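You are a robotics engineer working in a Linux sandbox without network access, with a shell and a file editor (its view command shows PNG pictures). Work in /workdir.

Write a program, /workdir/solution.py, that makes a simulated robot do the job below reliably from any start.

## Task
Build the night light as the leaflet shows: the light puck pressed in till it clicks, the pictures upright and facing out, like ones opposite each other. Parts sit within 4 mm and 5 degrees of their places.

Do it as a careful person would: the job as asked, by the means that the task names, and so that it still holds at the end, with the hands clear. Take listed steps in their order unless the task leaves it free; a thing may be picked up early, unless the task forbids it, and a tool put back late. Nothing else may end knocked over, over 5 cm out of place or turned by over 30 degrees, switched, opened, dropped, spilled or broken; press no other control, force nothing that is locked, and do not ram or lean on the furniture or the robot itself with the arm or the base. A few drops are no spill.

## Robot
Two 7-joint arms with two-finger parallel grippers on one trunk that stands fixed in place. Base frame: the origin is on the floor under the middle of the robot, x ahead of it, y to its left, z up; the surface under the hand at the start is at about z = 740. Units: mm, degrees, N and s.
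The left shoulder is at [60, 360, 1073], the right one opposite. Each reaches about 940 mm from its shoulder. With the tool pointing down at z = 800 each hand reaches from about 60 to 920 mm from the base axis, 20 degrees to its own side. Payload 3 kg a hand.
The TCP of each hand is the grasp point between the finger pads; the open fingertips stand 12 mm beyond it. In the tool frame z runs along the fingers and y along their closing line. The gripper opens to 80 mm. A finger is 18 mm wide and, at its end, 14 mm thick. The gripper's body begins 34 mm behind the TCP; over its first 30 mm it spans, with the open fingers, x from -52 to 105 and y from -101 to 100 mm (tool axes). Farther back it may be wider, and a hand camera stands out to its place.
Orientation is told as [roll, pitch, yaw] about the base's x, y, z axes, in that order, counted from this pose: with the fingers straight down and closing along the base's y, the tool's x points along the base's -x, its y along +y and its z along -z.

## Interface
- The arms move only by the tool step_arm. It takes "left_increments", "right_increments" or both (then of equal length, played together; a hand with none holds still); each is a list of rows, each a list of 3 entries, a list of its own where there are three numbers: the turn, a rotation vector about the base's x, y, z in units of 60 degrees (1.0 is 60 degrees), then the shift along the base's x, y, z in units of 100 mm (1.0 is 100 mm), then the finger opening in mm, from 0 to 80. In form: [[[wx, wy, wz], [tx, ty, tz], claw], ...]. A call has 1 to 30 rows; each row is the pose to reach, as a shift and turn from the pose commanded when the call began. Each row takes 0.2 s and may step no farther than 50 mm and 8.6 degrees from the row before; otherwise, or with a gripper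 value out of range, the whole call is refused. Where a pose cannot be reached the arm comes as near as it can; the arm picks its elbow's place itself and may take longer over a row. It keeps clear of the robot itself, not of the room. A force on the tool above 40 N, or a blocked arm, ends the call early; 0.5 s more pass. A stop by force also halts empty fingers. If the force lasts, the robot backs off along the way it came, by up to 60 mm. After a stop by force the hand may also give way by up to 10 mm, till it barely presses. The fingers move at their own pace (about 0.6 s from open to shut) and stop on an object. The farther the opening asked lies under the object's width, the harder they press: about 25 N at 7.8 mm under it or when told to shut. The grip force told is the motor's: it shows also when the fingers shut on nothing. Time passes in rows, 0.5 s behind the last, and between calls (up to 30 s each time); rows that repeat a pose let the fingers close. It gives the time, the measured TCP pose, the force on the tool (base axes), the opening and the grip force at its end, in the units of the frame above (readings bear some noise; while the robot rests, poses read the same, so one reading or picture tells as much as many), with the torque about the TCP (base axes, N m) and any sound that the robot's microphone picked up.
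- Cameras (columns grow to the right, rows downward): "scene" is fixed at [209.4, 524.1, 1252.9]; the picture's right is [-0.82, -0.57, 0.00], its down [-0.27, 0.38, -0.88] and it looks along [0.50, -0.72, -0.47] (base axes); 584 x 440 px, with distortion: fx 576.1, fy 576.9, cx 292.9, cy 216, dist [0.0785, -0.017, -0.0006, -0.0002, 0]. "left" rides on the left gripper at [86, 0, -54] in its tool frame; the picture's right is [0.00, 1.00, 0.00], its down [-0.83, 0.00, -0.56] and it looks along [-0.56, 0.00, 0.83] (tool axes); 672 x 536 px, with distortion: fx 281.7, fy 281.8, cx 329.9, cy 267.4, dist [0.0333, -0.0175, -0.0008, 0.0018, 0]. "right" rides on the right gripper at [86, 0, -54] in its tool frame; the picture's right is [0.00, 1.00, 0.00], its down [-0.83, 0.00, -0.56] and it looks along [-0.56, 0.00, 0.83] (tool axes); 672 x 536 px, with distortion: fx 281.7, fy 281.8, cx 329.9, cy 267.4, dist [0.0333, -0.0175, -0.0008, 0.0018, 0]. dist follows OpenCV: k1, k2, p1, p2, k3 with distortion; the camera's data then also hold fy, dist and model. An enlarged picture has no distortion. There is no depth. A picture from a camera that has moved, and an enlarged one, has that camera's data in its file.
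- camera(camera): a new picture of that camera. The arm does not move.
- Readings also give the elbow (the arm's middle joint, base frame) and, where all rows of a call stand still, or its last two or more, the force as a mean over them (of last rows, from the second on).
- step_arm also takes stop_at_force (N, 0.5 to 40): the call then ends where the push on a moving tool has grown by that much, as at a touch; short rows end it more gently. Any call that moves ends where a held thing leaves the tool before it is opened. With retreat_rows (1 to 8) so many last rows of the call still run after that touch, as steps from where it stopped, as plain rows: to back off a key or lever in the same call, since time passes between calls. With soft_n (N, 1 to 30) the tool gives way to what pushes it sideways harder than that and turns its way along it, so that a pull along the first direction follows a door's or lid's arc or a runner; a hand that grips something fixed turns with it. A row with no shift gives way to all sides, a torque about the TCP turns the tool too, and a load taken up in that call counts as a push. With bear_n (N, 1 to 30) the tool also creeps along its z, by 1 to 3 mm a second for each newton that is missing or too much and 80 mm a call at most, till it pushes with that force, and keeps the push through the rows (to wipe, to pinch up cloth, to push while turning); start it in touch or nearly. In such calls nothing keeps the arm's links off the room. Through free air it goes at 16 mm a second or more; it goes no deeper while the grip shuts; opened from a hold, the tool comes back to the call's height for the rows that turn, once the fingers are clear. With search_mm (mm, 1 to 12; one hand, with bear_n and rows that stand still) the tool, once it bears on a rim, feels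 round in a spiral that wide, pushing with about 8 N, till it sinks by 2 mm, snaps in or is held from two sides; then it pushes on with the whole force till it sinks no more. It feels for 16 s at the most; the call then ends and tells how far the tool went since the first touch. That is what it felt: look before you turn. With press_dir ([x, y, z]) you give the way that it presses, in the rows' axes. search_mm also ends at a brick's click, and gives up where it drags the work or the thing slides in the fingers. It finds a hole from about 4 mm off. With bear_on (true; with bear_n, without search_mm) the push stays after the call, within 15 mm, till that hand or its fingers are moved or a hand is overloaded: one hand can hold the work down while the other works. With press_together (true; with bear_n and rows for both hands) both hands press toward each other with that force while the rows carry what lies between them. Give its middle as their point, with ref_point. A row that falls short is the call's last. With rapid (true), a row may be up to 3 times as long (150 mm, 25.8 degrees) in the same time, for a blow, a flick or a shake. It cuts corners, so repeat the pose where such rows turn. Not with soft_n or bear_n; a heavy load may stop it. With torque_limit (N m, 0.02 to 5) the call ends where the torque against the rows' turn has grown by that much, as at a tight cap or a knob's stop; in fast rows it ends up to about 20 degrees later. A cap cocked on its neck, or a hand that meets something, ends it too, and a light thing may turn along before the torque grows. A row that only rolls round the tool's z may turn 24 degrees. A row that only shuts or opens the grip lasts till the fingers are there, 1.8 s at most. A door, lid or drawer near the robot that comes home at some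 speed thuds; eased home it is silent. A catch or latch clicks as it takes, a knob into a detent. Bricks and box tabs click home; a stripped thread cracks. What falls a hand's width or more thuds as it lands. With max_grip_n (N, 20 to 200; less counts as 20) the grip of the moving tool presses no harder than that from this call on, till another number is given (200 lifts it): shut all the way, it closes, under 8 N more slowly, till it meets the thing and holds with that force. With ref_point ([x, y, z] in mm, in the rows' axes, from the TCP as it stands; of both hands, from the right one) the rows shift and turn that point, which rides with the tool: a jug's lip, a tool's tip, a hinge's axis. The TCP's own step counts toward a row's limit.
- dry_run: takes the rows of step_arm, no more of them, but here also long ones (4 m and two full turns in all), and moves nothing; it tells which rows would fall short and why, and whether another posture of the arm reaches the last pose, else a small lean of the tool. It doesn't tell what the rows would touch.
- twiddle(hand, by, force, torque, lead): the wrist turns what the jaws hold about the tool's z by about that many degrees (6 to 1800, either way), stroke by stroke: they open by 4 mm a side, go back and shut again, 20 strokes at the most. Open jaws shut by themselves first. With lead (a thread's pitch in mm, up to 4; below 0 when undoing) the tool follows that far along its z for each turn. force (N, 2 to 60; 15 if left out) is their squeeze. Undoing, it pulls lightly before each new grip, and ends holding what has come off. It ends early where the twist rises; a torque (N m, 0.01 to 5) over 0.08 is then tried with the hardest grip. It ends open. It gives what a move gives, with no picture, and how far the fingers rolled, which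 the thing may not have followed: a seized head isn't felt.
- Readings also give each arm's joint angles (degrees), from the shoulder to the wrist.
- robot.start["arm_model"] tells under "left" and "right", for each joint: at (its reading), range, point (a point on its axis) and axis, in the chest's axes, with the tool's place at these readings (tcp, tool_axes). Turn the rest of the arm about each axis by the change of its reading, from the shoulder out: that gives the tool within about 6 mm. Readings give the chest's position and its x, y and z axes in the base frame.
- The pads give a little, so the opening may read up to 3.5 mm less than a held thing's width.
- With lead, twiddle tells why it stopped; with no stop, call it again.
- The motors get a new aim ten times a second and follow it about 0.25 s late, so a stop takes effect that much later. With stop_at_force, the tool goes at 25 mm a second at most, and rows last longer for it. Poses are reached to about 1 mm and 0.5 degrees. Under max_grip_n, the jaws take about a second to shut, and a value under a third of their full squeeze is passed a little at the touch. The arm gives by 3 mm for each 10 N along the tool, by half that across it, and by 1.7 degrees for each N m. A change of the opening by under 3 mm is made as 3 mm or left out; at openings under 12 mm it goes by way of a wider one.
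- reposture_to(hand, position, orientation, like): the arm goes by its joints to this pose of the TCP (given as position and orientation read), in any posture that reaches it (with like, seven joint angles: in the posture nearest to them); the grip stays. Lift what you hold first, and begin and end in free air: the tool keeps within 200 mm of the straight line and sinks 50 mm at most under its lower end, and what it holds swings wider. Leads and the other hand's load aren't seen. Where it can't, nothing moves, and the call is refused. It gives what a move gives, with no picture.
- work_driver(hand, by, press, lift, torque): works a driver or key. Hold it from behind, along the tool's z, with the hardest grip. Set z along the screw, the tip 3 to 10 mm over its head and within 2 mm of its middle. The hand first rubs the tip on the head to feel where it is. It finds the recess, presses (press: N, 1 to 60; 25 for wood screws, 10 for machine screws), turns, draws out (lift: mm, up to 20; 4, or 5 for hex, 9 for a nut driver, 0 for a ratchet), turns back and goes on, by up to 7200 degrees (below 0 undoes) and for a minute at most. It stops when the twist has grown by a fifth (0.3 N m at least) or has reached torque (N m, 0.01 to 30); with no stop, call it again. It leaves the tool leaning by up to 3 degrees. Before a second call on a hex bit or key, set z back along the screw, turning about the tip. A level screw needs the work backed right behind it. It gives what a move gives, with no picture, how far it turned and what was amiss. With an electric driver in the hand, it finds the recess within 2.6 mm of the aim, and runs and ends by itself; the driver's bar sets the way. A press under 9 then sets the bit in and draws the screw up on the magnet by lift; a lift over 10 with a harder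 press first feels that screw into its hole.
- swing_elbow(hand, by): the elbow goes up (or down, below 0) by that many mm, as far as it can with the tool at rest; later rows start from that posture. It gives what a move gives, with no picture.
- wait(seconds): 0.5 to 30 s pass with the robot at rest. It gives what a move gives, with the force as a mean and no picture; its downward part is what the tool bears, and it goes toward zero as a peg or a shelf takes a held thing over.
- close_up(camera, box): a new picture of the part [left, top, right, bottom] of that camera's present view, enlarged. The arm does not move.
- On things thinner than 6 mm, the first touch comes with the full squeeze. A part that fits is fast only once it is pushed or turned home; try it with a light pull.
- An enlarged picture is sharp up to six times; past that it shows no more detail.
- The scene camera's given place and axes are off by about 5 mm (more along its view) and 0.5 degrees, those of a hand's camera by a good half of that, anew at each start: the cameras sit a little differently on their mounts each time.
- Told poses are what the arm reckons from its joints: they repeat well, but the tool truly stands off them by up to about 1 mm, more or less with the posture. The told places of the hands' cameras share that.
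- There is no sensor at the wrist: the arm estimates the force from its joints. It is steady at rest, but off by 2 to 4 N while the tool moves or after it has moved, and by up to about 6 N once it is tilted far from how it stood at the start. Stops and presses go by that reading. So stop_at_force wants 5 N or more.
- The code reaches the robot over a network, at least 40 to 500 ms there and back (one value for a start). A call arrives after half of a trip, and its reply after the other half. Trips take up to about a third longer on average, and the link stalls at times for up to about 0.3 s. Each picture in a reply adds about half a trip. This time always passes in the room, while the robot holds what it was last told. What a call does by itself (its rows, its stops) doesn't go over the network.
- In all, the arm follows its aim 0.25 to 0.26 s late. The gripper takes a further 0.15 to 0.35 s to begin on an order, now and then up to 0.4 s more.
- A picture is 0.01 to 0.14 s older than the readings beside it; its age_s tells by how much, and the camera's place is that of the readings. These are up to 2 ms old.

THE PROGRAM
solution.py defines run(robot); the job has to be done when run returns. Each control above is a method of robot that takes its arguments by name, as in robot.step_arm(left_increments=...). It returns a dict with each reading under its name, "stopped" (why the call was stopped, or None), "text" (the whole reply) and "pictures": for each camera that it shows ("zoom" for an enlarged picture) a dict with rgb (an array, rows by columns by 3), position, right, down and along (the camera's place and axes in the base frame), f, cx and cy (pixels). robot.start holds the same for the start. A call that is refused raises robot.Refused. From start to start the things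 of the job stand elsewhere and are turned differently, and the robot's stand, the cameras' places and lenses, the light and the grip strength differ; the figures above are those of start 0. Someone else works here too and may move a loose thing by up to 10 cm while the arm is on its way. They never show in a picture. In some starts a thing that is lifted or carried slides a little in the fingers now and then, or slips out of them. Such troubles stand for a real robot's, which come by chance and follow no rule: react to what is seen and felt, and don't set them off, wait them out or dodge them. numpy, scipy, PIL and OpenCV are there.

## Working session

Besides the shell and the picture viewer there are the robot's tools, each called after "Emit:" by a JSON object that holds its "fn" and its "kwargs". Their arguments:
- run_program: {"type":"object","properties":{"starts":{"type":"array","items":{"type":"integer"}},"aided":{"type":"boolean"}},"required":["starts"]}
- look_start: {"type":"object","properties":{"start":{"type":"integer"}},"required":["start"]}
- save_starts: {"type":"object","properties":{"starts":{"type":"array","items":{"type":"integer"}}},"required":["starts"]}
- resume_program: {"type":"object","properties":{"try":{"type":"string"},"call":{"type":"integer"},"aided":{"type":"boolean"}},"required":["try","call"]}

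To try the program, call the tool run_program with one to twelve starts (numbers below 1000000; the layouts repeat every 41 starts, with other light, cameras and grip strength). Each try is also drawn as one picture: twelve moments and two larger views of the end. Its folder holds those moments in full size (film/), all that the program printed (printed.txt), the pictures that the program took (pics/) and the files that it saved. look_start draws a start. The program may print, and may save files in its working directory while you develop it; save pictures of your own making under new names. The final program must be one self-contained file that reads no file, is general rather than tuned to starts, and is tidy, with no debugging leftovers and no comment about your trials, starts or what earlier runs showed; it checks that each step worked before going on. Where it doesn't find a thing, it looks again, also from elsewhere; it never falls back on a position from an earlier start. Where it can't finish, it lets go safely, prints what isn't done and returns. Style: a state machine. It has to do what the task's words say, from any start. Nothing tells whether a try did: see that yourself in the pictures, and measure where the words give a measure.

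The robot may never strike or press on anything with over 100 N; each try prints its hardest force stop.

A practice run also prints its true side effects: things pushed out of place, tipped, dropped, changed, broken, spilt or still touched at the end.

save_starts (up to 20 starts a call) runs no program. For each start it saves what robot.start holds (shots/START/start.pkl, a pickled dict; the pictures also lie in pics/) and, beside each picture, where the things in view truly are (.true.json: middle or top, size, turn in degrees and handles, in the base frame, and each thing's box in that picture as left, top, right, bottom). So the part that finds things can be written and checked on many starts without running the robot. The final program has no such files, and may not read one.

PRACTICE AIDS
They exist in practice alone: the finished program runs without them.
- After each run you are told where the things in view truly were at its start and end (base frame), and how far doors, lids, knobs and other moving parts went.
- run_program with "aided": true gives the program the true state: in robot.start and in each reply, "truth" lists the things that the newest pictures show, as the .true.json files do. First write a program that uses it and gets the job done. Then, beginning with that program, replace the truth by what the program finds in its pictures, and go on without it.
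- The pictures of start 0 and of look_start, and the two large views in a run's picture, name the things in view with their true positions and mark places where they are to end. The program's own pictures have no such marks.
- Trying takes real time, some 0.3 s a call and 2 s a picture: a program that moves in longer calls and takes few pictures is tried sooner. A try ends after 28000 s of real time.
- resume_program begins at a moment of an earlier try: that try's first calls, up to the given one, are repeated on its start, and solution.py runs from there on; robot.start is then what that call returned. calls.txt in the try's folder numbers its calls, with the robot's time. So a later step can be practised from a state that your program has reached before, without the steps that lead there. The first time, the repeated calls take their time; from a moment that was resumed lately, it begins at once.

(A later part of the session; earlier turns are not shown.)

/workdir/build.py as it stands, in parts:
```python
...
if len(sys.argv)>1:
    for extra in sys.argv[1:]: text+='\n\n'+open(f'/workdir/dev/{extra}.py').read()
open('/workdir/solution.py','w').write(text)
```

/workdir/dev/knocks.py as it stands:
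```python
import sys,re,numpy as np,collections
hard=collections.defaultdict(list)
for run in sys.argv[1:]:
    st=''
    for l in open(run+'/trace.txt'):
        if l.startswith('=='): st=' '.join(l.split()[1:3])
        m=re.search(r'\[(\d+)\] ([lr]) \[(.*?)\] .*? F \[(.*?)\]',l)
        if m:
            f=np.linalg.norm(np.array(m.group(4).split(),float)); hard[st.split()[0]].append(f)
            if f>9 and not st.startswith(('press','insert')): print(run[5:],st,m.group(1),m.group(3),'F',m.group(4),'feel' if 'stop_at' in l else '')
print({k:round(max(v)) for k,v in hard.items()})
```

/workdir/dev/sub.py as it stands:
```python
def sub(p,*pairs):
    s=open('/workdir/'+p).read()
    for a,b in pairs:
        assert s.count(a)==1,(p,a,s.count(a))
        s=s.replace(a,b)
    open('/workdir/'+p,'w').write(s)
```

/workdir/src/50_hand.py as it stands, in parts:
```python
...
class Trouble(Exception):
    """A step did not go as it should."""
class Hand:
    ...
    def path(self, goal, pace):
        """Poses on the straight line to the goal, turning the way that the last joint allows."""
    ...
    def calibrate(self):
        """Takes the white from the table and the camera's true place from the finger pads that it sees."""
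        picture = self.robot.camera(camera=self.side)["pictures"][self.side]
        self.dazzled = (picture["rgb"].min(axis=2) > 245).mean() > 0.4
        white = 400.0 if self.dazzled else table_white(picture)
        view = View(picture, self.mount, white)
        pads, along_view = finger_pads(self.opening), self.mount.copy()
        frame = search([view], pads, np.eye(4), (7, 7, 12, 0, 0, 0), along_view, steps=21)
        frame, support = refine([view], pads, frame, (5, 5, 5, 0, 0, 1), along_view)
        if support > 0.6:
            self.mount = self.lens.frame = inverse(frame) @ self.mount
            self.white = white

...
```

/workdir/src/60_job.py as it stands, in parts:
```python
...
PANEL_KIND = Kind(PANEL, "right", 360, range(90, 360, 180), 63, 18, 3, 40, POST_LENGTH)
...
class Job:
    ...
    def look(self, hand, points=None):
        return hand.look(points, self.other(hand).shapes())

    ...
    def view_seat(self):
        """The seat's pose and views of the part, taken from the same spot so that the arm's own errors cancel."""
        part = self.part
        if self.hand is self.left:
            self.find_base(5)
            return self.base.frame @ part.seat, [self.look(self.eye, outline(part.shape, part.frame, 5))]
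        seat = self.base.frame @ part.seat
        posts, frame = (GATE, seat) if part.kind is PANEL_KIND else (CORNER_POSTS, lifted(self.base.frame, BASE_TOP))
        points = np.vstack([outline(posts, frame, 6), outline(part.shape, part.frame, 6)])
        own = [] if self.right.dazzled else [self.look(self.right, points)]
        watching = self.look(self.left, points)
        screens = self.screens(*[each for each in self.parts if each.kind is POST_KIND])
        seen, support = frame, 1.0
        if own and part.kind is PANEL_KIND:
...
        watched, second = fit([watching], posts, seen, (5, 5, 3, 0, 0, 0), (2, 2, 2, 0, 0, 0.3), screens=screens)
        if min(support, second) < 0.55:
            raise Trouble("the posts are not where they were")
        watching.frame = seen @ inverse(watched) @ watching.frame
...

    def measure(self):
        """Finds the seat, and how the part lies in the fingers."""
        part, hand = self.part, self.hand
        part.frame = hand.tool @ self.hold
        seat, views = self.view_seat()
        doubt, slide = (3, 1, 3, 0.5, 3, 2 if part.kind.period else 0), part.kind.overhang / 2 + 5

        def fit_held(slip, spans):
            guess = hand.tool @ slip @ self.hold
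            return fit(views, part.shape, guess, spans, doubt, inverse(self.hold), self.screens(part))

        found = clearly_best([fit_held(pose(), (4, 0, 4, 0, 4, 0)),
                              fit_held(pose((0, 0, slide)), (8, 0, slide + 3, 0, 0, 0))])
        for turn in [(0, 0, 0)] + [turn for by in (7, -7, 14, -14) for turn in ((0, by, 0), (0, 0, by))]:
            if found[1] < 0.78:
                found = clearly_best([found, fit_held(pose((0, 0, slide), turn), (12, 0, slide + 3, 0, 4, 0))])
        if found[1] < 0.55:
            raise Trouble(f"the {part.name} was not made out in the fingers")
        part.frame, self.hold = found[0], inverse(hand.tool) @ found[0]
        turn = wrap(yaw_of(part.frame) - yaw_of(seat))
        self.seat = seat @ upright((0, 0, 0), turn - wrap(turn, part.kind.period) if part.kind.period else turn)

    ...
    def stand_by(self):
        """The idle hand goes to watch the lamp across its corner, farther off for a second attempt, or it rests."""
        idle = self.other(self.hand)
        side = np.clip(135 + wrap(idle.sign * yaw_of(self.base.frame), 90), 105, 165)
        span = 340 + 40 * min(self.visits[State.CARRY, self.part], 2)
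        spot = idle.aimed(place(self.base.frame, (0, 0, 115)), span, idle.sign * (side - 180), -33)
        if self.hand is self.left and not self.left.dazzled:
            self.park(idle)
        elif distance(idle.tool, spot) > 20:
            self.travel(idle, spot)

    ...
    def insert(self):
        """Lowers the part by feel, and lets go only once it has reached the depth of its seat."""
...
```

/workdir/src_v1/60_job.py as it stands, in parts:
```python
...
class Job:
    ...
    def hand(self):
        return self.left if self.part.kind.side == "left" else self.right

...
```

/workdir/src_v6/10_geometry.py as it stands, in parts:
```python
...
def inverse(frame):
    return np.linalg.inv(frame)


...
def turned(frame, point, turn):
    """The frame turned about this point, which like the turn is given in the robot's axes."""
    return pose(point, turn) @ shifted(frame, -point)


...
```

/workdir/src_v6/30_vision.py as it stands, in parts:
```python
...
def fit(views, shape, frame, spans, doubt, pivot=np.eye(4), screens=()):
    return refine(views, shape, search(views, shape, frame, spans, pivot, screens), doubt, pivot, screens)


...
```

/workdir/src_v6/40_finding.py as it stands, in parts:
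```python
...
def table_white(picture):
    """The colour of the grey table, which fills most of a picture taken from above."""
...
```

Emit:
{"fn": "run_program", "kwargs": {"starts": [105,4100,4107,4124], "aided": true}}

```text
start 105: the program ran to its end; ended at 100 s after 75 calls; force stops 0; side effects: none; picture: runs/044_start105/film.png
truly, at the start (base frame, mm): lamp base middle [689.0, -2.0, 750.0], turned -176.0 degrees; yellow diffuser middle [647.0, 201.0, 772.0], turned 9.0 degrees; lamp post middle [686.0, 246.0, 794.0], turned -90.0 degrees; lamp post middle [686.0, 202.0, 794.0], turned -90.0 degrees; lamp post middle [686.0, 158.0, 794.0], turned -90.0 degrees; lamp post middle [686.0, 114.0, 794.0], turned -90.0 degrees; whale panel middle [720.0, -241.0, 785.0], turned -101.0 degrees; jellyfish panel middle [675.0, -233.0, 785.0], turned -101.0 degrees; jellyfish panel middle [585.0, -215.0, 785.0], turned -101.0 degrees; whale panel middle [630.0, -224.0, 785.0], turned -101.0 degrees; lamp roof middle [630.0, -344.0, 768.0], turned -101.0 degrees; light puck middle [591.0, 220.0, 761.0], turned -90.0 degrees; beige lamp tray middle [631.0, 180.0, 749.0], turned -90.0 degrees; green lamp tray middle [640.0, -293.0, 751.0], turned -101.0 degrees; night light leaflet middle [936.0, -27.0, 873.0], turned -82.0 degrees
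truly, at the end (base frame, mm): lamp base middle [689.0, -2.0, 750.0], turned -176.0 degrees; yellow diffuser middle [647.0, 201.0, 772.0], turned 9.0 degrees; lamp post middle [686.0, 246.0, 794.0], turned -90.0 degrees; lamp post middle [686.0, 202.0, 794.0], turned -90.0 degrees; lamp post middle [686.0, 158.0, 794.0], turned -90.0 degrees; lamp post middle [686.0, 114.0, 794.0], turned -90.0 degrees; whale panel middle [720.0, -241.0, 785.0], turned -101.0 degrees; jellyfish panel middle [675.0, -233.0, 785.0], turned -101.0 degrees; jellyfish panel middle [585.0, -215.0, 785.0], turned -101.0 degrees; whale panel middle [630.0, -224.0, 785.0], turned -101.0 degrees; lamp roof middle [630.0, -344.0, 768.0], turned -101.0 degrees; light puck middle [591.0, 220.0, 761.0], turned -90.0 degrees; green lamp tray middle [640.0, -293.0, 751.0], turned -101.0 degrees; beige lamp tray middle [631.0, 180.0, 749.0], turned -90.0 degrees
SURVEY: not found: beige tray, green tray
SURVEY: not found: beige tray, green tray
SURVEY: not found: beige tray, green tray
SURVEY: not found: beige tray, green tray
SURVEY: not found: beige tray, green tray
SURVEY: not found: beige tray, green tray
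SURVEY: not found: beige tray, green tray
SURVEY: not found: beige tray, green tray
Not fitted: puck, diffuser, post, post, post, post, panel, panel, panel, panel, roof

start 4100: the program ran to its end; ended at 592 s after 406 calls; force stops 0; side effects: none; picture: runs/044_start4100/film.png
truly, at the start (base frame, mm): lamp base middle [661.0, -70.0, 750.0], turned -162.0 degrees; yellow diffuser middle [629.0, 130.0, 772.0], turned -28.0 degrees; lamp post middle [695.0, 247.0, 794.0], turned -99.0 degrees; lamp post middle [688.0, 204.0, 794.0], turned -99.0 degrees; lamp post middle [681.0, 160.0, 794.0], turned -99.0 degrees; lamp post middle [674.0, 117.0, 794.0], turned -99.0 degrees; whale panel middle [725.0, -257.0, 785.0], turned -106.0 degrees; jellyfish panel middle [680.0, -244.0, 785.0], turned -106.0 degrees; jellyfish panel middle [592.0, -219.0, 785.0], turned -106.0 degrees; whale panel middle [636.0, -232.0, 785.0], turned -106.0 degrees; lamp roof middle [626.0, -351.0, 768.0], turned -106.0 degrees; light puck middle [644.0, 202.0, 761.0], turned -10.0 degrees; beige lamp tray middle [630.0, 190.0, 749.0], turned -99.0 degrees; green lamp tray middle [640.0, -301.0, 751.0], turned -106.0 degrees
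truly, at the end (base frame, mm): lamp base middle [653.0, -60.0, 750.0], turned -161.0 degrees; lamp post middle [597.0, -33.0, 796.0], turned -71.0 degrees; lamp post middle [625.0, -116.0, 796.0], turned 18.0 degrees; lamp post middle [680.0, -4.0, 796.0], turned 18.0 degrees; lamp post middle [709.0, -88.0, 796.0], turned 18.0 degrees; whale panel middle [638.0, -18.0, 801.0], turned -162.0 degrees; jellyfish panel middle [611.0, -75.0, 801.0], turned -71.0 degrees; jellyfish panel middle [695.0, -46.0, 801.0], turned 109.0 degrees; whale panel middle [667.0, -101.0, 801.0], turned 18.0 degrees; lamp roof middle [653.0, -60.0, 862.0], turned -161.0 degrees; green lamp tray middle [634.0, -299.0, 751.0], turned -105.0 degrees; beige lamp tray middle [630.0, 190.0, 749.0], turned -99.0 degrees
MAKE_ROOM: the base is not where it was
The night light is built.

start 4107: the program ran to its end; ended at 526 s after 375 calls; force stops 0; side effects: none; picture: runs/044_start4107/film.png
truly, at the start (base frame, mm): lamp base middle [736.0, -30.0, 750.0], turned 47.0 degrees; yellow diffuser middle [698.0, 208.0, 772.0], turned 92.0 degrees; lamp post middle [736.0, 246.0, 794.0], turned -90.0 degrees; lamp post middle [736.0, 202.0, 794.0], turned -90.0 degrees; lamp post middle [736.0, 158.0, 794.0], turned -90.0 degrees; lamp post middle [736.0, 114.0, 794.0], turned -90.0 degrees; whale panel middle [771.0, -260.0, 785.0], turned -114.0 degrees; jellyfish panel middle [729.0, -241.0, 785.0], turned -114.0 degrees; jellyfish panel middle [645.0, -205.0, 785.0], turned -114.0 degrees; whale panel middle [687.0, -223.0, 785.0], turned -114.0 degrees; lamp roof middle [661.0, -340.0, 768.0], turned -114.0 degrees; light puck middle [621.0, 237.0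, 761.0], turned 69.0 degrees; beige lamp tray middle [681.0, 180.0, 749.0], turned -90.0 degrees; green lamp tray middle [681.0, -293.0, 751.0], turned -114.0 degrees
truly, at the end (base frame, mm): lamp base middle [678.0, -23.0, 750.0], turned 35.0 degrees; lamp post middle [688.0, 38.0, 796.0], turned -146.0 degrees; lamp post middle [616.0, -13.0, 796.0], turned -55.0 degrees; lamp post middle [739.0, -34.0, 796.0], turned -54.0 degrees; lamp post middle [667.0, -85.0, 796.0], turned -55.0 degrees; whale panel middle [713.0, 2.0, 801.0], turned 125.0 degrees; jellyfish panel middle [653.0, 12.0, 801.0], turned -145.0 degrees; jellyfish panel middle [703.0, -59.0, 801.0], turned 35.0 degrees; whale panel middle [642.0, -49.0, 801.0], turned -55.0 degrees; lamp roof middle [678.0, -23.0, 862.0], turned -145.0 degrees; green lamp tray middle [683.0, -293.0, 751.0], turned -114.0 degrees
The night light is built.

start 4124: the program ran to its end; ended at 677 s after 389 calls; force stops 0; side effects: none; picture: runs/044_start4124/film.png
truly, at the start (base frame, mm): lamp base middle [840.0, 44.0, 750.0], turned 107.0 degrees; yellow diffuser middle [711.0, 184.0, 772.0], turned 59.0 degrees; lamp post middle [786.0, 296.0, 794.0], turned -90.0 degrees; lamp post middle [786.0, 252.0, 794.0], turned -90.0 degrees; lamp post middle [786.0, 208.0, 794.0], turned -90.0 degrees; lamp post middle [786.0, 164.0, 794.0], turned -90.0 degrees; whale panel middle [817.0, -134.0, 785.0], turned -86.0 degrees; jellyfish panel middle [771.0, -137.0, 785.0], turned -86.0 degrees; jellyfish panel middle [679.0, -143.0, 785.0], turned -86.0 degrees; whale panel middle [725.0, -140.0, 785.0], turned -86.0 degrees; lamp roof middle [755.0, -257.0, 768.0], turned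 -86.0 degrees; light puck middle [673.0, 286.0, 761.0], turned 42.0 degrees; green lamp tray middle [752.0, -205.0, 751.0], turned -86.0 degrees
truly, at the end (base frame, mm): lamp base middle [712.0, 25.0, 750.0], turned 107.0 degrees; yellow diffuser middle [712.0, 25.0, 800.0], turned 46.0 degrees; lamp post middle [657.0, 54.0, 796.0], turned -73.0 degrees; lamp post middle [683.0, -30.0, 796.0], turned 19.0 degrees; lamp post middle [741.0, 80.0, 796.0], turned 16.0 degrees; lamp post middle [767.0, -5.0, 796.0], turned 17.0 degrees; whale panel middle [698.0, 67.0, 801.0], turned -163.0 degrees; jellyfish panel middle [670.0, 12.0, 801.0], turned -73.0 degrees; jellyfish panel middle [754.0, 38.0, 801.0], turned 108.0 degrees; whale panel middle [725.0, -17.0, 801.0], turned 16.0 degrees; lamp roof middle [712.0, 25.0, 862.0], turned -163.0 degrees
SURVEY: not found: base
The night light is built.
```

```bash
cd /workdir && cat > /tmp/p.py <<'EOF'
import sys; sys.path.insert(0,'/workdir/dev')
from sub import sub
sub('src/50_hand.py',
('''        self.dazzled = (picture["rgb"].min(axis=2) > 245).mean() > 0.4
        white = 400.0 if self.dazzled else table_white(picture)
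''','''        if (picture["rgb"].min(axis=2) > 245).mean() > 0.4:
            self.white, self.dazzled = 255.0, True
            return
        white = table_white(picture)
'''))
EOF
python3 /tmp/p.py; python3 dev/judge.py runs/044_start4* | grep -v 'leaflet\|spool\|coil\|hub\|parts tray'; python3 dev/knocks.py runs/044_start4* | cut -c1-200 | head -20; for s in 4100 4124; do awk '/== locate puck/{exit} 1' runs/044_start$s/trace.txt | grep '^==\|fit\|!!\|short\|^[A-Z]' | cut -c1-170 | head -30; done; grep -h 'short' runs/044_start4*/trace.txt | tr -d '\n'; python3 build.py trace dazzle_left
```

```text
## 044_start4100 OK (14 seen) ['84:snap'] calls 406 t 592.0 {'make_room': 3, 'survey': 2, 'withdraw': 1}
      [17] lamp base [716, -90, 750] yaw -162 tilt 0
      [19] lamp base [741, -99, 750] yaw -162 tilt 0
      [46] lamp base [651, -60, 750] yaw -161 tilt 0
      [292] whale panel [720, -255, 785] yaw -106 tilt 2
      [292] green lamp tray [637, -300, 751] yaw -106 tilt 0
      [293] jellyfish panel [676, -243, 785] yaw -106 tilt 2
      [325] lamp roof [623, -350, 768] yaw -105 tilt 0
## 044_start4107 OK (13 seen) ['57:snap'] calls 375 t 526.2 {'withdraw': 1}
      [20] lamp base [676, -20, 750] yaw 35 tilt 0
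      [292] green lamp tray [684, -293, 751] yaw -114 tilt 0
## 044_start4124 OK (12 seen) ['69:snap'] calls 389 t 676.6 {'survey': 2, 'withdraw': 1}
      [34] lamp base [712, 25, 750] yaw 107 tilt 0
      [275] whale panel [813, -134, 785] yaw -86 tilt 2
      [276] jellyfish panel [767, -137, 785] yaw -86 tilt 2
      [307] lamp roof [748, -257, 768] yaw -86 tilt 0
      [307] green lamp tray [745, -205, 751] yaw -86 tilt 0
      [308] whale panel [808, -134, 785] yaw -86 tilt 2
{'survey': 3, 'make_room': 6, 'locate': 4, 'grasp': 4, 'carry': 5, 'align': 4, 'insert': 9, 'press': 23, 'check': 4, 'next_part': 4, 'withdraw': 3}
== survey puck [0] cpu 0
    fit[2] pads at [-0.1  -1.43  4.67] yaw 0.1 lean [-0.06 -0.  ] moved [-0.1  -1.43  4.67] [-0.06 -0.    0.08] support 0.78
    fit[4] pads at [-2.12  2.71  2.3 ] yaw 0.1 lean [-0.1 -0. ] moved [-2.12  2.71  2.3 ] [-0.1  -0.    0.15] support 0.57
    fit[7] pads at [-2.12  2.72  2.31] yaw 0.1 lean [-0.09 -0.  ] moved [-2.12  2.72  2.31] [-0.09 -0.    0.14] support 0.62
    fit[12] PUCK at [644.75 201.87 743.97] yaw -0.0 lean [ 0. -0.] moved [-0.25 -0.63 -0.03] [ 0. -0. -0.] support 0.99
    fit[12] DIFFUSER at [629.54 129.47 743.96] yaw 0.0 lean [-0. -0.] moved [ 2.04 -0.53 -0.04] [-0. -0.  0.] support 0.65
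    fit[12] ROOF at [ 626.66 -354.61  744.04] yaw -18.2 lean [-0.  0.] moved [-3.34 -9.61  0.04] [-0.    0.    2.81] support 0.89
== make_room puck [12] cpu 6
    fit[15] BASE at [660.49 -69.49 739.15] yaw 18.3 lean [ 0. -0.] moved [ 0.49 -1.99 -0.85] [ 0.   -0.   -0.65] support 0.96
    fit[18] BASE at [661.28 -70.72 739.17] yaw 18.4 lean [ 0. -0.] moved [ 0.79 -1.23  0.02] [-0.    0.    0.09] support 0.07
MAKE_ROOM: the base is not where it was
== survey puck [18] cpu 7
    fit[28] PUCK at [642.72 202.45 743.97] yaw -0.0 lean [ 0. -0.] moved [ 0.22 -0.05 -0.03] [ 0. -0. -0.] support 1.00
    fit[28] DIFFUSER at [627.97 129.15 743.94] yaw 0.0 lean [0. 0.] moved [ 0.47 -0.85 -0.06] [0. 0. 0.] support 0.66
    fit[35] PUCK at [643.04 202.21 744.23] yaw -0.0 lean [-0. -0.] moved [ 0.54 -0.29  0.23] [-0. -0. -0.] support 0.97
    fit[35] DIFFUSER at [628.12 129.43 743.94] yaw 0.0 lean [0. 0.] moved [ 0.62 -0.57 -0.06] [0. 0. 0.] support 0.68
    fit[35] ROOF at [ 624.88 -351.37  744.08] yaw -15.9 lean [-0.  0.] moved [ 2.38 -6.37  0.08] [-0.    0.   -0.93] support 0.88
== make_room puck [35] cpu 22
    fit[38] BASE at [740.45 -99.03 738.89] yaw 17.9 lean [-0.  0.] moved [ 0.45  0.97 -1.11] [-0.    0.   -1.07] support 0.96
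    fit[41] BASE at [740.6  -99.56 739.76] yaw 18.0 lean [ 0. -0.] moved [ 0.15 -0.53  0.86] [ 0.   -0.    0.02] support 0.99
    fit[48] BASE at [650.37 -60.22 739.1 ] yaw 19.1 lean [ 0. -0.] moved [ 0.83 -0.8  -0.9 ] [ 0.   -0.    0.28] support 0.99
== make_room puck [48] cpu 24
== next_part puck [48] cpu 24
== survey puck [0] cpu 0
    fit[2] pads at [ 1.58  0.62 -3.87] yaw 0.4 lean [-0.25 -0.  ] moved [ 1.58  0.62 -3.87] [-0.25  0.    0.37] support 0.77
    fit[4] pads at [ 1.18 -5.13  0.18] yaw 0.1 lean [-0.1 -0. ] moved [ 1.18 -5.13  0.18] [-0.1   0.    0.15] support 0.50
    fit[7] pads at [ 1.28 -5.21  0.05] yaw 0.1 lean [-0.06 -0.  ] moved [ 1.28 -5.21  0.05] [-0.06  0.    0.09] support 0.54
    fit[10] pads at [ 1.2  -5.18  0.06] yaw 0.1 lean [-0.08 -0.  ] moved [ 1.2  -5.18  0.06] [-0.08  0.    0.12] support 0.65
SURVEY: not found: base
== survey puck [15] cpu 4
    fit[22] PUCK at [670.53 285.52 744.01] yaw 0.0 lean [-0. -0.] moved [0.53 0.52 0.01] [-0. -0.  0.] support 0.95
    fit[22] DIFFUSER at [709.48 186.03 744.01] yaw -0.0 lean [-0.  0.] moved [4.48 1.03 0.01] [-0.  0. -0.] support 0.65
    fit[22] ROOF at [ 755.34 -253.48  744.09] yaw 3.9 lean [ 0. -0.] moved [ 0.34 -8.48  0.09] [ 0.   -0.   -1.14] support 0.98
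== make_room puck [22] cpu 9
    fit[26] BASE at [840.76  43.98 739.86] yaw 17.1 lean [-0. -0.] moved [ 5.76 -3.52 -0.14] [-0.   -0.    0.12] support 1.00
    fit[29] BASE at [840.04  43.58 739.83] yaw 17.1 lean [-0. -0.] moved [-0.72 -0.39 -0.03] [-0.    0.   -0.01] support 1.00
    fit[36] BASE at [712.13  25.13 740.12] yaw 16.8 lean [-0. -0.] moved [17.35 -2.12  0.12] [-0.   -0.   -0.05] support 0.94
== make_room puck [36] cpu 11
== next_part puck [36] cpu 11
   short 2.0   short 0.1   short -0.6   short -0.0   short 0.1   short 0.1   short 0.6   short 0.4   short 1.0   short -0.2   short 0.3   short 1.9   short 0.7   short 0.1   short 0.0   short 0.7   short 0.2   short 0.6   short 1.5   short 0.4   short -1.3   short -0.1   short 1.0   short 0.2   short 0.7   short 0.1   short 0.3   short 0.6   short 0.0   short 0.5   short -0.0   short 0.2   short -0.1
```

Emit:
{"fn": "run_program", "kwargs": {"starts": [4101,4110,4115], "aided": true}}

```text
start 4101: the program ran to its end; ended at 763 s after 450 calls; force stops 0; side effects: none; picture: runs/045_start4101/film.png
truly, at the start (base frame, mm): lamp base middle [741.0, -25.0, 750.0], turned -140.0 degrees; yellow diffuser middle [678.0, 180.0, 772.0], turned 11.0 degrees; lamp post middle [780.0, 293.0, 794.0], turned -93.0 degrees; lamp post middle [778.0, 249.0, 794.0], turned -93.0 degrees; lamp post middle [776.0, 206.0, 794.0], turned -93.0 degrees; lamp post middle [774.0, 162.0, 794.0], turned -93.0 degrees; whale panel middle [826.0, -207.0, 785.0], turned -97.0 degrees; jellyfish panel middle [780.0, -201.0, 785.0], turned -97.0 degrees; jellyfish panel middle [689.0, -190.0, 785.0], turned -97.0 degrees; whale panel middle [735.0, -196.0, 785.0], turned -97.0 degrees; lamp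 roof middle [743.0, -316.0, 768.0], turned -97.0 degrees; light puck middle [684.0, 272.0, 761.0], turned -93.0 degrees; green lamp tray middle [749.0, -264.0, 751.0], turned -97.0 degrees; beige lamp tray middle [722.0, 230.0, 749.0], turned -93.0 degrees
truly, at the end (base frame, mm): lamp base middle [690.0, -6.0, 750.0], turned -145.0 degrees; yellow diffuser middle [690.0, -6.0, 800.0], turned 2.0 degrees; lamp post middle [629.0, 4.0, 796.0], turned -145.0 degrees; lamp post middle [680.0, -68.0, 796.0], turned -55.0 degrees; lamp post middle [701.0, 55.0, 796.0], turned -55.0 degrees; lamp post middle [751.0, -17.0, 796.0], turned -55.0 degrees; whale panel middle [825.0, -206.0, 785.0], turned -97.0 degrees; jellyfish panel middle [779.0, -200.0, 785.0], turned -97.0 degrees; jellyfish panel middle [687.0, -188.0, 785.0], turned -97.0 degrees; whale panel middle [733.0, -194.0, 785.0], turned -97.0 degrees; lamp roof middle [742.0, -314.0, 768.0], turned -97.0 degrees; light puck middle [690.0, -6.0, 771.0], turned -103.0 degrees
ALIGN: the panel was not made out in the fingers
ALIGN: the panel was not made out in the fingers
ALIGN: the panel was not made out in the fingers
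ALIGN: the panel was not made out in the fingers
ALIGN: the panel was not made out in the fingers
ALIGN: the panel was not made out in the fingers
ALIGN: the panel was not made out in the fingers
Not fitted: panel, panel, panel, panel, roof

start 4110: the program ran to its end; ended at 1193 s after 643 calls; force stops 0; side effects: none; picture: runs/045_start4110/film.png
truly, at the start (base frame, mm): lamp base middle [841.0, -80.0, 750.0], turned -70.0 degrees; yellow diffuser middle [675.0, 64.0, 772.0], turned 161.0 degrees; lamp post middle [766.0, 198.0, 794.0], turned -94.0 degrees; lamp post middle [763.0, 154.0, 794.0], turned -94.0 degrees; lamp post middle [760.0, 111.0, 794.0], turned -94.0 degrees; lamp post middle [757.0, 67.0, 794.0], turned -94.0 degrees; whale panel middle [803.0, -255.0, 785.0], turned -86.0 degrees; jellyfish panel middle [757.0, -258.0, 785.0], turned -86.0 degrees; jellyfish panel middle [665.0, -264.0, 785.0], turned -86.0 degrees; whale panel middle [711.0, -261.0, 785.0], turned -86.0 degrees; lamp roof middle [742.0, -377.0, 768.0], turned -86.0 degrees; light puck middle [670.0, 179.0, 761.0], turned -94.0 degrees; green lamp tray middle [739.0, -325.0, 751.0], turned -86.0 degrees
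truly, at the end (base frame, mm): lamp base middle [656.0, -54.0, 750.0], turned -71.0 degrees; yellow diffuser middle [655.0, -54.0, 800.0], turned 151.0 degrees; lamp post middle [600.0, -27.0, 796.0], turned -71.0 degrees; lamp post middle [628.0, -110.0, 796.0], turned 19.0 degrees; lamp post middle [683.0, 1.0, 796.0], turned 19.0 degrees; lamp post middle [712.0, -82.0, 796.0], turned 18.0 degrees; whale panel middle [800.0, -254.0, 785.0], turned -86.0 degrees; jellyfish panel middle [754.0, -258.0, 785.0], turned -86.0 degrees; jellyfish panel middle [663.0, -265.0, 785.0], turned -86.0 degrees; whale panel middle [709.0, -261.0, 785.0], turned -86.0 degrees; lamp roof middle [741.0, -377.0, 768.0], turned -86.0 degrees; light puck middle [656.0, -54.0, 771.0], turned -105.0 degrees
truly, parts that move: brown mailer tuck flap turns from 90 (shut) to 0 (open) degrees: 0 at the start, 0 to 0 on the way, 0 at the end
MAKE_ROOM: the base is not where it was
ALIGN: the puck was not made out in the fingers
ALIGN: the panel was not made out in the fingers
ALIGN: the panel was not made out in the fingers
ALIGN: the panel was not made out in the fingers
SEEK: the panel was not made out
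GRASP: the panel is not where it was
ALIGN: the panel was not made out in the fingers
ALIGN: the panel was not made out in the fingers
ALIGN: the panel was not made out in the fingers
ALIGN: the panel was not made out in the fingers
ALIGN: the panel was not made out in the fingers
ALIGN: the panel was not made out in the fingers
Not fitted: panel, panel, panel, panel, roof

start 4115: the program ran to its end; ended at 816 s after 453 calls; force stops 0; side effects: none; picture: runs/045_start4115/film.png
truly, at the start (base frame, mm): lamp base middle [726.0, -32.0, 750.0], turned 142.0 degrees; yellow diffuser middle [612.0, 159.0, 772.0], turned -143.0 degrees; lamp post middle [686.0, 246.0, 794.0], turned -90.0 degrees; lamp post middle [686.0, 202.0, 794.0], turned -90.0 degrees; lamp post middle [686.0, 158.0, 794.0], turned -90.0 degrees; lamp post middle [686.0, 114.0, 794.0], turned -90.0 degrees; whale panel middle [702.0, -231.0, 785.0], turned -107.0 degrees; jellyfish panel middle [658.0, -217.0, 785.0], turned -107.0 degrees; jellyfish panel middle [570.0, -190.0, 785.0], turned -107.0 degrees; whale panel middle [614.0, -204.0, 785.0], turned -107.0 degrees; lamp roof middle [602.0, -323.0, 768.0], turned -107.0 degrees; light puck middle [591.0, 220.0, 761.0], turned -90.0 degrees; beige lamp tray middle [631.0, 180.0, 749.0], turned -90.0 degrees; green lamp tray middle [617.0, -274.0, 751.0], turned -107.0 degrees
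truly, at the end (base frame, mm): lamp base middle [640.0, -53.0, 750.0], turned 125.0 degrees; yellow diffuser middle [641.0, -53.0, 800.0], turned -154.0 degrees; lamp post middle [651.0, 8.0, 796.0], turned -145.0 degrees; lamp post middle [579.0, -43.0, 796.0], turned -54.0 degrees; lamp post middle [701.0, -64.0, 796.0], turned -55.0 degrees; lamp post middle [629.0, -114.0, 796.0], turned -55.0 degrees; whale panel middle [705.0, -234.0, 785.0], turned -108.0 degrees; jellyfish panel middle [661.0, -220.0, 785.0], turned -108.0 degrees; jellyfish panel middle [573.0, -192.0, 785.0], turned -108.0 degrees; whale panel middle [617.0, -206.0, 785.0], turned -108.0 degrees; lamp roof middle [603.0, -325.0, 768.0], turned -108.0 degrees; light puck middle [640.0, -53.0, 771.0], turned -100.0 degrees; green lamp tray middle [618.0, -275.0, 751.0], turned -108.0 degrees; beige lamp tray middle [631.0, 178.0, 749.0], turned -90.0 degrees
MAKE_ROOM: the base is not where it was
ALIGN: the panel was not made out in the fingers
ALIGN: the panel was not made out in the fingers
ALIGN: the panel was not made out in the fingers
ALIGN: the panel was not made out in the fingers
ALIGN: the panel was not made out in the fingers
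ALIGN: the panel was not made out in the fingers
ALIGN: the panel was not made out in the fingers
Not fitted: panel, panel, panel, panel, roof
```

```bash
cd /workdir && cat > /tmp/p.py <<'EOF'
import sys; sys.path.insert(0,'/workdir/dev')
from sub import sub
sub('src/60_job.py',
('''        own = [] if self.right.dazzled else [self.look(self.right, points)]
        watching = self.look(self.left, points)
''',''),
('''        seen, support = frame, 1.0
        if own and part.kind is PANEL_KIND:
            seen, support = fit(own, posts, frame, (4, 4, 0, 0, 0, 2), (2, 2, 0.5, 0, 0, 2), screens=screens)
        watched, second = fit([watching], posts, seen, (5, 5, 3, 0, 0, 0), (2, 2, 2, 0, 0, 0.3), screens=screens)
        if min(support, second) < 0.55:
            raise Trouble("the posts are not where they were")
        watching.frame = seen @ inverse(watched) @ watching.frame
        return seen @ inverse(frame) @ seat, [*own, watching]
''','''        views = [self.look(hand, points) for hand in (self.right, self.left) if not hand.dazzled]
        seen, support, second = frame, 1.0, 1.0
        if part.kind is PANEL_KIND and not self.right.dazzled:
            seen, support = fit(views[:1], posts, frame, (4, 4, 0, 0, 0, 2), (2, 2, 0.5, 0, 0, 2), screens=screens)
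        if not self.left.dazzled:
            watched, second = fit(views[-1:], posts, seen, (5, 5, 3, 0, 0, 0), (2, 2, 2, 0, 0, 0.3), screens=screens)
            views[-1].frame = seen @ inverse(watched) @ views[-1].frame
        if min(support, second) < 0.55:
            raise Trouble("the posts are not where they were")
        return seen @ inverse(frame) @ seat, views
'''),
('''        if self.hand is self.left and not self.left.dazzled:
''','''        if idle.dazzled or (self.hand is self.left and not self.left.dazzled):
'''))
EOF
python3 /tmp/p.py; python3 dev/judge.py runs/045_start4* | grep -v 'leaflet\|spool\|coil\|hub\|parts tray' | cut -c1-160 | grep -v '^##' | head -24; for s in 4101 4110 4115; do awk '/== locate panel/{exit} 1' runs/045_start$s/trace.txt | grep 'short' | tr -d '\n'; echo; done; python3 build.py trace dazzle_left; awk 'length>120' src/*.py
```

```text
      [20] lamp base [689, -8, 750] yaw -145 tilt 0
      [95] lamp base [690, -7, 750] yaw -145 tilt 0
      [154] lamp base [689, -6, 750] yaw -144 tilt 0
      [186] lamp base [690, -6, 750] yaw -144 tilt 0
      [248] jellyfish panel [655, -230, 1049] yaw -180 tilt 15
      [255] jellyfish panel [654, -229, 1049] yaw -180 tilt 15
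      [15] lamp base [744, -85, 750] yaw -70 tilt 0
      [37] lamp base [654, -54, 750] yaw -71 tilt 0
      [66] light puck [561, 260, 1055] yaw -80 tilt 10
      [96] lamp base [654, -56, 750] yaw -71 tilt 0
      [14] lamp base [666, -43, 750] yaw 144 tilt 0
      [15] lamp base [651, -45, 750] yaw 144 tilt 0
      [16] lamp base [638, -48, 750] yaw 144 tilt 0
      [107] lamp base [638, -55, 750] yaw 125 tilt 0
      [262] jellyfish panel [661, -187, 1010] yaw -108 tilt 10
      [263] jellyfish panel [654, -230, 1049] yaw -180 tilt 15
      [270] jellyfish panel [655, -231, 1049] yaw -180 tilt 15
   short 1.3   short 0.1   short 0.2   short 0.1   short -0.4   short 0.8
   short 0.9   short 0.7   short 0.2   short 0.3   short 1.2   short 0.7
   short 0.2   short -0.2   short 0.2   short 0.8   short -0.2   short -0.1
```

Emit:
{"fn": "run_program", "kwargs": {"starts": [4101,4110,4115], "aided": true}}

```text
start 4101: the program ran to its end; ended at 647 s after 446 calls; force stops 0; side effects: none; picture: runs/046_start4101/film.png
truly, at the start (base frame, mm): lamp base middle [741.0, -25.0, 750.0], turned -140.0 degrees; yellow diffuser middle [678.0, 180.0, 772.0], turned 11.0 degrees; lamp post middle [780.0, 293.0, 794.0], turned -93.0 degrees; lamp post middle [778.0, 249.0, 794.0], turned -93.0 degrees; lamp post middle [776.0, 206.0, 794.0], turned -93.0 degrees; lamp post middle [774.0, 162.0, 794.0], turned -93.0 degrees; whale panel middle [826.0, -207.0, 785.0], turned -97.0 degrees; jellyfish panel middle [780.0, -201.0, 785.0], turned -97.0 degrees; jellyfish panel middle [689.0, -190.0, 785.0], turned -97.0 degrees; whale panel middle [735.0, -196.0, 785.0], turned -97.0 degrees; lamp roof middle [743.0, -316.0, 768.0], turned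 -97.0 degrees; light puck middle [684.0, 272.0, 761.0], turned -93.0 degrees; green lamp tray middle [749.0, -264.0, 751.0], turned -97.0 degrees; beige lamp tray middle [722.0, 230.0, 749.0], turned -93.0 degrees
truly, at the end (base frame, mm): lamp base middle [691.0, -8.0, 750.0], turned -145.0 degrees; yellow diffuser middle [690.0, -8.0, 800.0], turned 1.0 degrees; lamp post middle [629.0, 3.0, 796.0], turned -145.0 degrees; lamp post middle [679.0, -69.0, 796.0], turned -55.0 degrees; lamp post middle [702.0, 53.0, 796.0], turned -55.0 degrees; lamp post middle [752.0, -19.0, 796.0], turned -55.0 degrees; whale panel middle [826.0, -207.0, 785.0], turned -97.0 degrees; jellyfish panel middle [780.0, -201.0, 785.0], turned -97.0 degrees; jellyfish panel middle [690.0, -189.0, 794.0], turned -98.0 degrees; whale panel middle [735.0, -196.0, 785.0], turned -97.0 degrees; lamp roof middle [743.0, -316.0, 768.0], turned -97.0 degrees; light puck middle [691.0, -8.0, 771.0], turned -102.0 degrees
ALIGN: the panel would not line up
ALIGN: the panel would not line up
ALIGN: the panel would not line up
Not fitted: panel, panel, panel, panel, roof

start 4110: the program ran to its end; ended at 860 s after 506 calls; force stops 0; side effects: none; picture: runs/046_start4110/film.png
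truly, at the start (base frame, mm): lamp base middle [841.0, -80.0, 750.0], turned -70.0 degrees; yellow diffuser middle [675.0, 64.0, 772.0], turned 161.0 degrees; lamp post middle [766.0, 198.0, 794.0], turned -94.0 degrees; lamp post middle [763.0, 154.0, 794.0], turned -94.0 degrees; lamp post middle [760.0, 111.0, 794.0], turned -94.0 degrees; lamp post middle [757.0, 67.0, 794.0], turned -94.0 degrees; whale panel middle [803.0, -255.0, 785.0], turned -86.0 degrees; jellyfish panel middle [757.0, -258.0, 785.0], turned -86.0 degrees; jellyfish panel middle [665.0, -264.0, 785.0], turned -86.0 degrees; whale panel middle [711.0, -261.0, 785.0], turned -86.0 degrees; lamp roof middle [742.0, -377.0, 768.0], turned -86.0 degrees; light puck middle [670.0, 179.0, 761.0], turned -94.0 degrees; green lamp tray middle [739.0, -325.0, 751.0], turned -86.0 degrees
truly, at the end (base frame, mm): lamp base middle [651.0, -60.0, 750.0], turned -71.0 degrees; yellow diffuser middle [651.0, -60.0, 800.0], turned 151.0 degrees; lamp post middle [595.0, -33.0, 796.0], turned -70.0 degrees; lamp post middle [624.0, -116.0, 796.0], turned 19.0 degrees; lamp post middle [677.0, -1.0, 796.0], turned 19.0 degrees; lamp post middle [709.0, -89.0, 797.0], turned 20.0 degrees; whale panel middle [801.0, -254.0, 785.0], turned -86.0 degrees; jellyfish panel middle [755.0, -258.0, 785.0], turned -86.0 degrees; jellyfish panel middle [692.0, -46.0, 804.0], turned 112.0 degrees; whale panel middle [709.0, -261.0, 785.0], turned -86.0 degrees; lamp roof middle [741.0, -377.0, 768.0], turned -86.0 degrees; light puck middle [651.0, -60.0, 771.0], turned -105.0 degrees
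ALIGN: the panel would not line up
ALIGN: the panel would not line up
ALIGN: the panel would not line up
ALIGN: the panel would not line up
ALIGN: the panel would not line up
CHECK: the base is not where it was
Not fitted: panel, panel, panel, panel, roof

start 4115: the program ran to its end; ended at 687 s after 455 calls; force stops 0; side effects: none; picture: runs/046_start4115/film.png
truly, at the start (base frame, mm): lamp base middle [726.0, -32.0, 750.0], turned 142.0 degrees; yellow diffuser middle [612.0, 159.0, 772.0], turned -143.0 degrees; lamp post middle [686.0, 246.0, 794.0], turned -90.0 degrees; lamp post middle [686.0, 202.0, 794.0], turned -90.0 degrees; lamp post middle [686.0, 158.0, 794.0], turned -90.0 degrees; lamp post middle [686.0, 114.0, 794.0], turned -90.0 degrees; whale panel middle [702.0, -231.0, 785.0], turned -107.0 degrees; jellyfish panel middle [658.0, -217.0, 785.0], turned -107.0 degrees; jellyfish panel middle [570.0, -190.0, 785.0], turned -107.0 degrees; whale panel middle [614.0, -204.0, 785.0], turned -107.0 degrees; lamp roof middle [602.0, -323.0, 768.0], turned -107.0 degrees; light puck middle [591.0, 220.0, 761.0], turned -90.0 degrees; beige lamp tray middle [631.0, 180.0, 749.0], turned -90.0 degrees; green lamp tray middle [617.0, -274.0, 751.0], turned -107.0 degrees
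truly, at the end (base frame, mm): lamp base middle [676.0, -27.0, 750.0], turned 125.0 degrees; yellow diffuser middle [676.0, -28.0, 800.0], turned -158.0 degrees; lamp post middle [687.0, 34.0, 796.0], turned -145.0 degrees; lamp post middle [615.0, -17.0, 796.0], turned -54.0 degrees; lamp post middle [737.0, -38.0, 796.0], turned -55.0 degrees; lamp post middle [665.0, -88.0, 796.0], turned -55.0 degrees; whale panel middle [702.0, -231.0, 785.0], turned -107.0 degrees; jellyfish panel middle [658.0, -217.0, 785.0], turned -107.0 degrees; jellyfish panel middle [568.0, -194.0, 793.0], turned -107.0 degrees; whale panel middle [614.0, -204.0, 785.0], turned -107.0 degrees; lamp roof middle [601.0, -323.0, 768.0], turned -107.0 degrees; light puck middle [676.0, -27.0, 771.0], turned -99.0 degrees; green lamp tray middle [617.0, -274.0, 751.0], turned -107.0 degrees; beige lamp tray middle [630.0, 179.0, 749.0], turned -90.0 degrees
ALIGN: the diffuser was not made out in the fingers
ALIGN: the panel would not line up
ALIGN: the panel would not line up
ALIGN: the panel would not line up
Not fitted: panel, panel, panel, panel, roof
```

```bash
cd /workdir && for s in 4101 4115; do awk '/== locate panel/{f=1} f' runs/046_start$s/trace.txt | grep '^==\|fit\|!!\|short\|^[A-Z]' | cut -c1-170 | head -24; done
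```

```text
== locate panel [227] cpu 17
    fit[230] PANEL at [ 688.52 -189.91  744.14] yaw -7.1 lean [-0. -0.] moved [5.24 2.24 0.14] [-0.   -0.   -1.13] support 0.97
== grasp panel [230] cpu 17
    fit[237] PANEL at [ 688.71 -190.09  744.23] yaw -7.2 lean [-0.  0.] moved [ 0.19 -0.17  0.09] [-0.    0.   -0.11] support 1.00
== carry panel [242] cpu 17
== align panel [245] cpu 17
    fit[246] GATE at [726.63  17.21 759.17] yaw -145.3 lean [-0.  0.] moved [-0.48  0.08 -0.04] [ 0.    0.   -0.08] support 0.93
    fit[246] PANEL at [728.77  16.02 883.14] yaw -145.2 lean [-1.55 -0.96] moved [ 1.02 -1.21  1.34] [-1.58 -1.1   0.14] support 1.00
    fit[246] PANEL at [728.79  15.98 883.  ] yaw -145.2 lean [-1.5  -0.93] moved [ 1.08 -1.26 16.2 ] [-1.53 -1.07  0.13] support 1.00
    fit[248] GATE at [726.81  17.3  759.31] yaw -145.3 lean [-0.  0.] moved [-0.31  0.17  0.09] [ 0.    0.   -0.12] support 0.91
    fit[248] PANEL at [725.3   19.74 848.33] yaw -145.4 lean [1.69 0.99] moved [-1.95  2.81 -0.89] [ 1.65  1.1  -0.16] support 1.00
    fit[248] PANEL at [725.39  19.58 848.6 ] yaw -145.4 lean [0.97 0.5 ] moved [-1.59  2.23 14.37] [ 0.93  0.61 -0.17] support 0.99
    fit[251] GATE at [726.55  17.26 759.18] yaw -145.4 lean [-0.  0.] moved [-0.56  0.13 -0.03] [ 0.    0.   -0.16] support 0.91
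    fit[251] PANEL at [725.2   19.67 848.68] yaw -145.5 lean [1.04 0.99] moved [-1.21  1.78 -0.76] [ 1.14  0.74 -0.06] support 0.99
    fit[251] PANEL at [725.16  19.72 848.92] yaw -145.5 lean [0.94 0.93] moved [-1.19  1.88 14.49] [ 1.04  0.68 -0.06] support 0.99
    fit[254] GATE at [726.49  17.17 759.17] yaw -145.4 lean [-0.  0.] moved [-0.62  0.04 -0.04] [ 0.    0.   -0.14] support 0.92
    fit[254] PANEL at [727.63  15.6  849.76] yaw -145.1 lean [-0.77 -0.49] moved [ 0.87 -1.21  0.56] [-0.77 -0.52  0.12] support 0.96
    fit[254] PANEL at [727.81  15.35 849.97] yaw -145.1 lean [-0.98 -0.63] moved [ 0.86 -1.15 15.77] [-0.98 -0.66  0.13] support 0.96
    fit[258] GATE at [726.5   17.13 759.31] yaw -145.3 lean [-0.  0.] moved [-0.61  0.    0.09] [ 0.    0.   -0.13] support 0.91
    fit[258] PANEL at [724.65  19.17 848.32] yaw -145.2 lean [1.54 1.08] moved [-1.33  1.89 -1.07] [ 1.32  0.89 -0.13] support 0.97
    fit[258] PANEL at [724.61  19.23 848.65] yaw -145.2 lean [1.41 0.99] moved [-1.37  2.01 14.26] [ 1.19  0.8  -0.13] support 0.97
ALIGN: the panel would not line up
== survey panel [259] cpu 19
    fit[268] BASE at [688.    -8.62 739.52] yaw 34.6 lean [-0.  0.] moved [-2.97 -0.65  0.3 ] [-0.    0.   -0.14] support 0.87
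== locate panel [254] cpu 24
    fit[257] PANEL at [ 570.15 -190.59  744.13] yaw -17.2 lean [-0. -0.] moved [0.38 0.31 0.13] [-0.  -0.   0.8] support 0.99
== grasp panel [257] cpu 25
    fit[262] PANEL at [ 570.29 -190.65  744.2 ] yaw -17.3 lean [-0. -0.] moved [ 0.14 -0.06  0.07] [-0.   -0.   -0.12] support 1.00
== carry panel [266] cpu 25
== align panel [269] cpu 25
    fit[270] GATE at [701.42 -62.57 760.71] yaw 124.6 lean [-0. -0.] moved [-0.44  0.78 -0.36] [ 0.    0.   -0.15] support 0.84
    fit[270] PANEL at [705.35 -61.5  888.57] yaw 124.6 lean [0.08 0.33] moved [3.48 2.11 4.47] [-0.1   0.58 -0.28] support 0.94
    fit[270] PANEL at [705.39 -61.47 888.69] yaw 124.6 lean [0.06 0.37] moved [ 3.45  2.1  19.59] [-0.12  0.62 -0.28] support 0.93
    fit[273] GATE at [701.08 -63.04 760.54] yaw 124.6 lean [-0. -0.] moved [-0.78  0.31 -0.52] [ 0.    0.   -0.21] support 0.90
    fit[273] PANEL at [700.6  -62.68 851.37] yaw 124.6 lean [-0.03  0.51] moved [-0.05  0.02  0.3 ] [-0.11  0.18 -0.06] support 0.94
    fit[273] PANEL at [700.57 -62.7  851.46] yaw 124.6 lean [-0.07  0.56] moved [-0.14 -0.04 15.39] [-0.14  0.23 -0.06] support 0.95
== insert panel [277] cpu 26
   short 92.6
== align panel [279] cpu 26
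    fit[280] GATE at [701.27 -62.94 760.24] yaw 124.7 lean [-0. -0.] moved [-0.59  0.41 -0.82] [ 0.    0.   -0.09] support 0.93
    fit[280] PANEL at [701.22 -62.49 852.66] yaw 124.6 lean [ 0.44 -0.23] moved [ 0.78  0.51 -0.44] [ 0.3  -0.49 -0.03] support 0.89
    fit[280] PANEL at [700.93 -62.68 852.94] yaw 124.6 lean [0.28 0.03] moved [ 0.36  0.23 14.84] [ 0.14 -0.23 -0.03] support 0.92
    fit[284] GATE at [701.17 -63.03 760.42] yaw 124.6 lean [-0. -0.] moved [-0.69  0.33 -0.65] [ 0.    0.   -0.22] support 0.80
    fit[284] PANEL at [701.67 -62.84 850.38] yaw 125.0 lean [ 0.18 -0.02] moved [0.43 0.3  0.07] [ 0.11 -0.14 -0.01] support 0.89
    fit[284] PANEL at [700.8  -63.45 850.73] yaw 125.1 lean [-0.18  0.52] moved [-0.49 -0.31 15.42] [-0.26  0.4   0.03] support 0.91
== insert panel [285] cpu 26
   short 92.6
== align panel [287] cpu 26
```

```bash
cd /workdir && cat > /tmp/p.py <<'EOF'
import sys; sys.path.insert(0,'/workdir/dev')
from sub import sub
sub('src/60_job.py',
('''    def measure(self):
        """Finds the seat, and how the part lies in the fingers."""
        part, hand = self.part, self.hand
        part.frame = hand.tool @ self.hold
        seat, views = self.view_seat()
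''','''    def find_held(self, views):
        """The pose of the part in the fingers, where it may have slid or turned."""
        part, hand = self.part, self.hand
'''),
('''        part.frame, self.hold = found[0], inverse(hand.tool) @ found[0]
''','''        return found[0]

    def measure(self):
        """Finds the seat, and how the part lies in the fingers; a held panel shows its face only to the other hand."""
        part, hand = self.part, self.hand
        part.frame = hand.tool @ self.hold
        seat, views = self.view_seat()
        if not (part.kind is PANEL_KIND and self.left.dazzled):
            part.frame = self.find_held(views)
            self.hold = inverse(hand.tool) @ part.frame
'''))
EOF
python3 /tmp/p.py; python3 build.py trace dazzle_left; awk 'length>120' src/*.py
```

```text
(no output)
```

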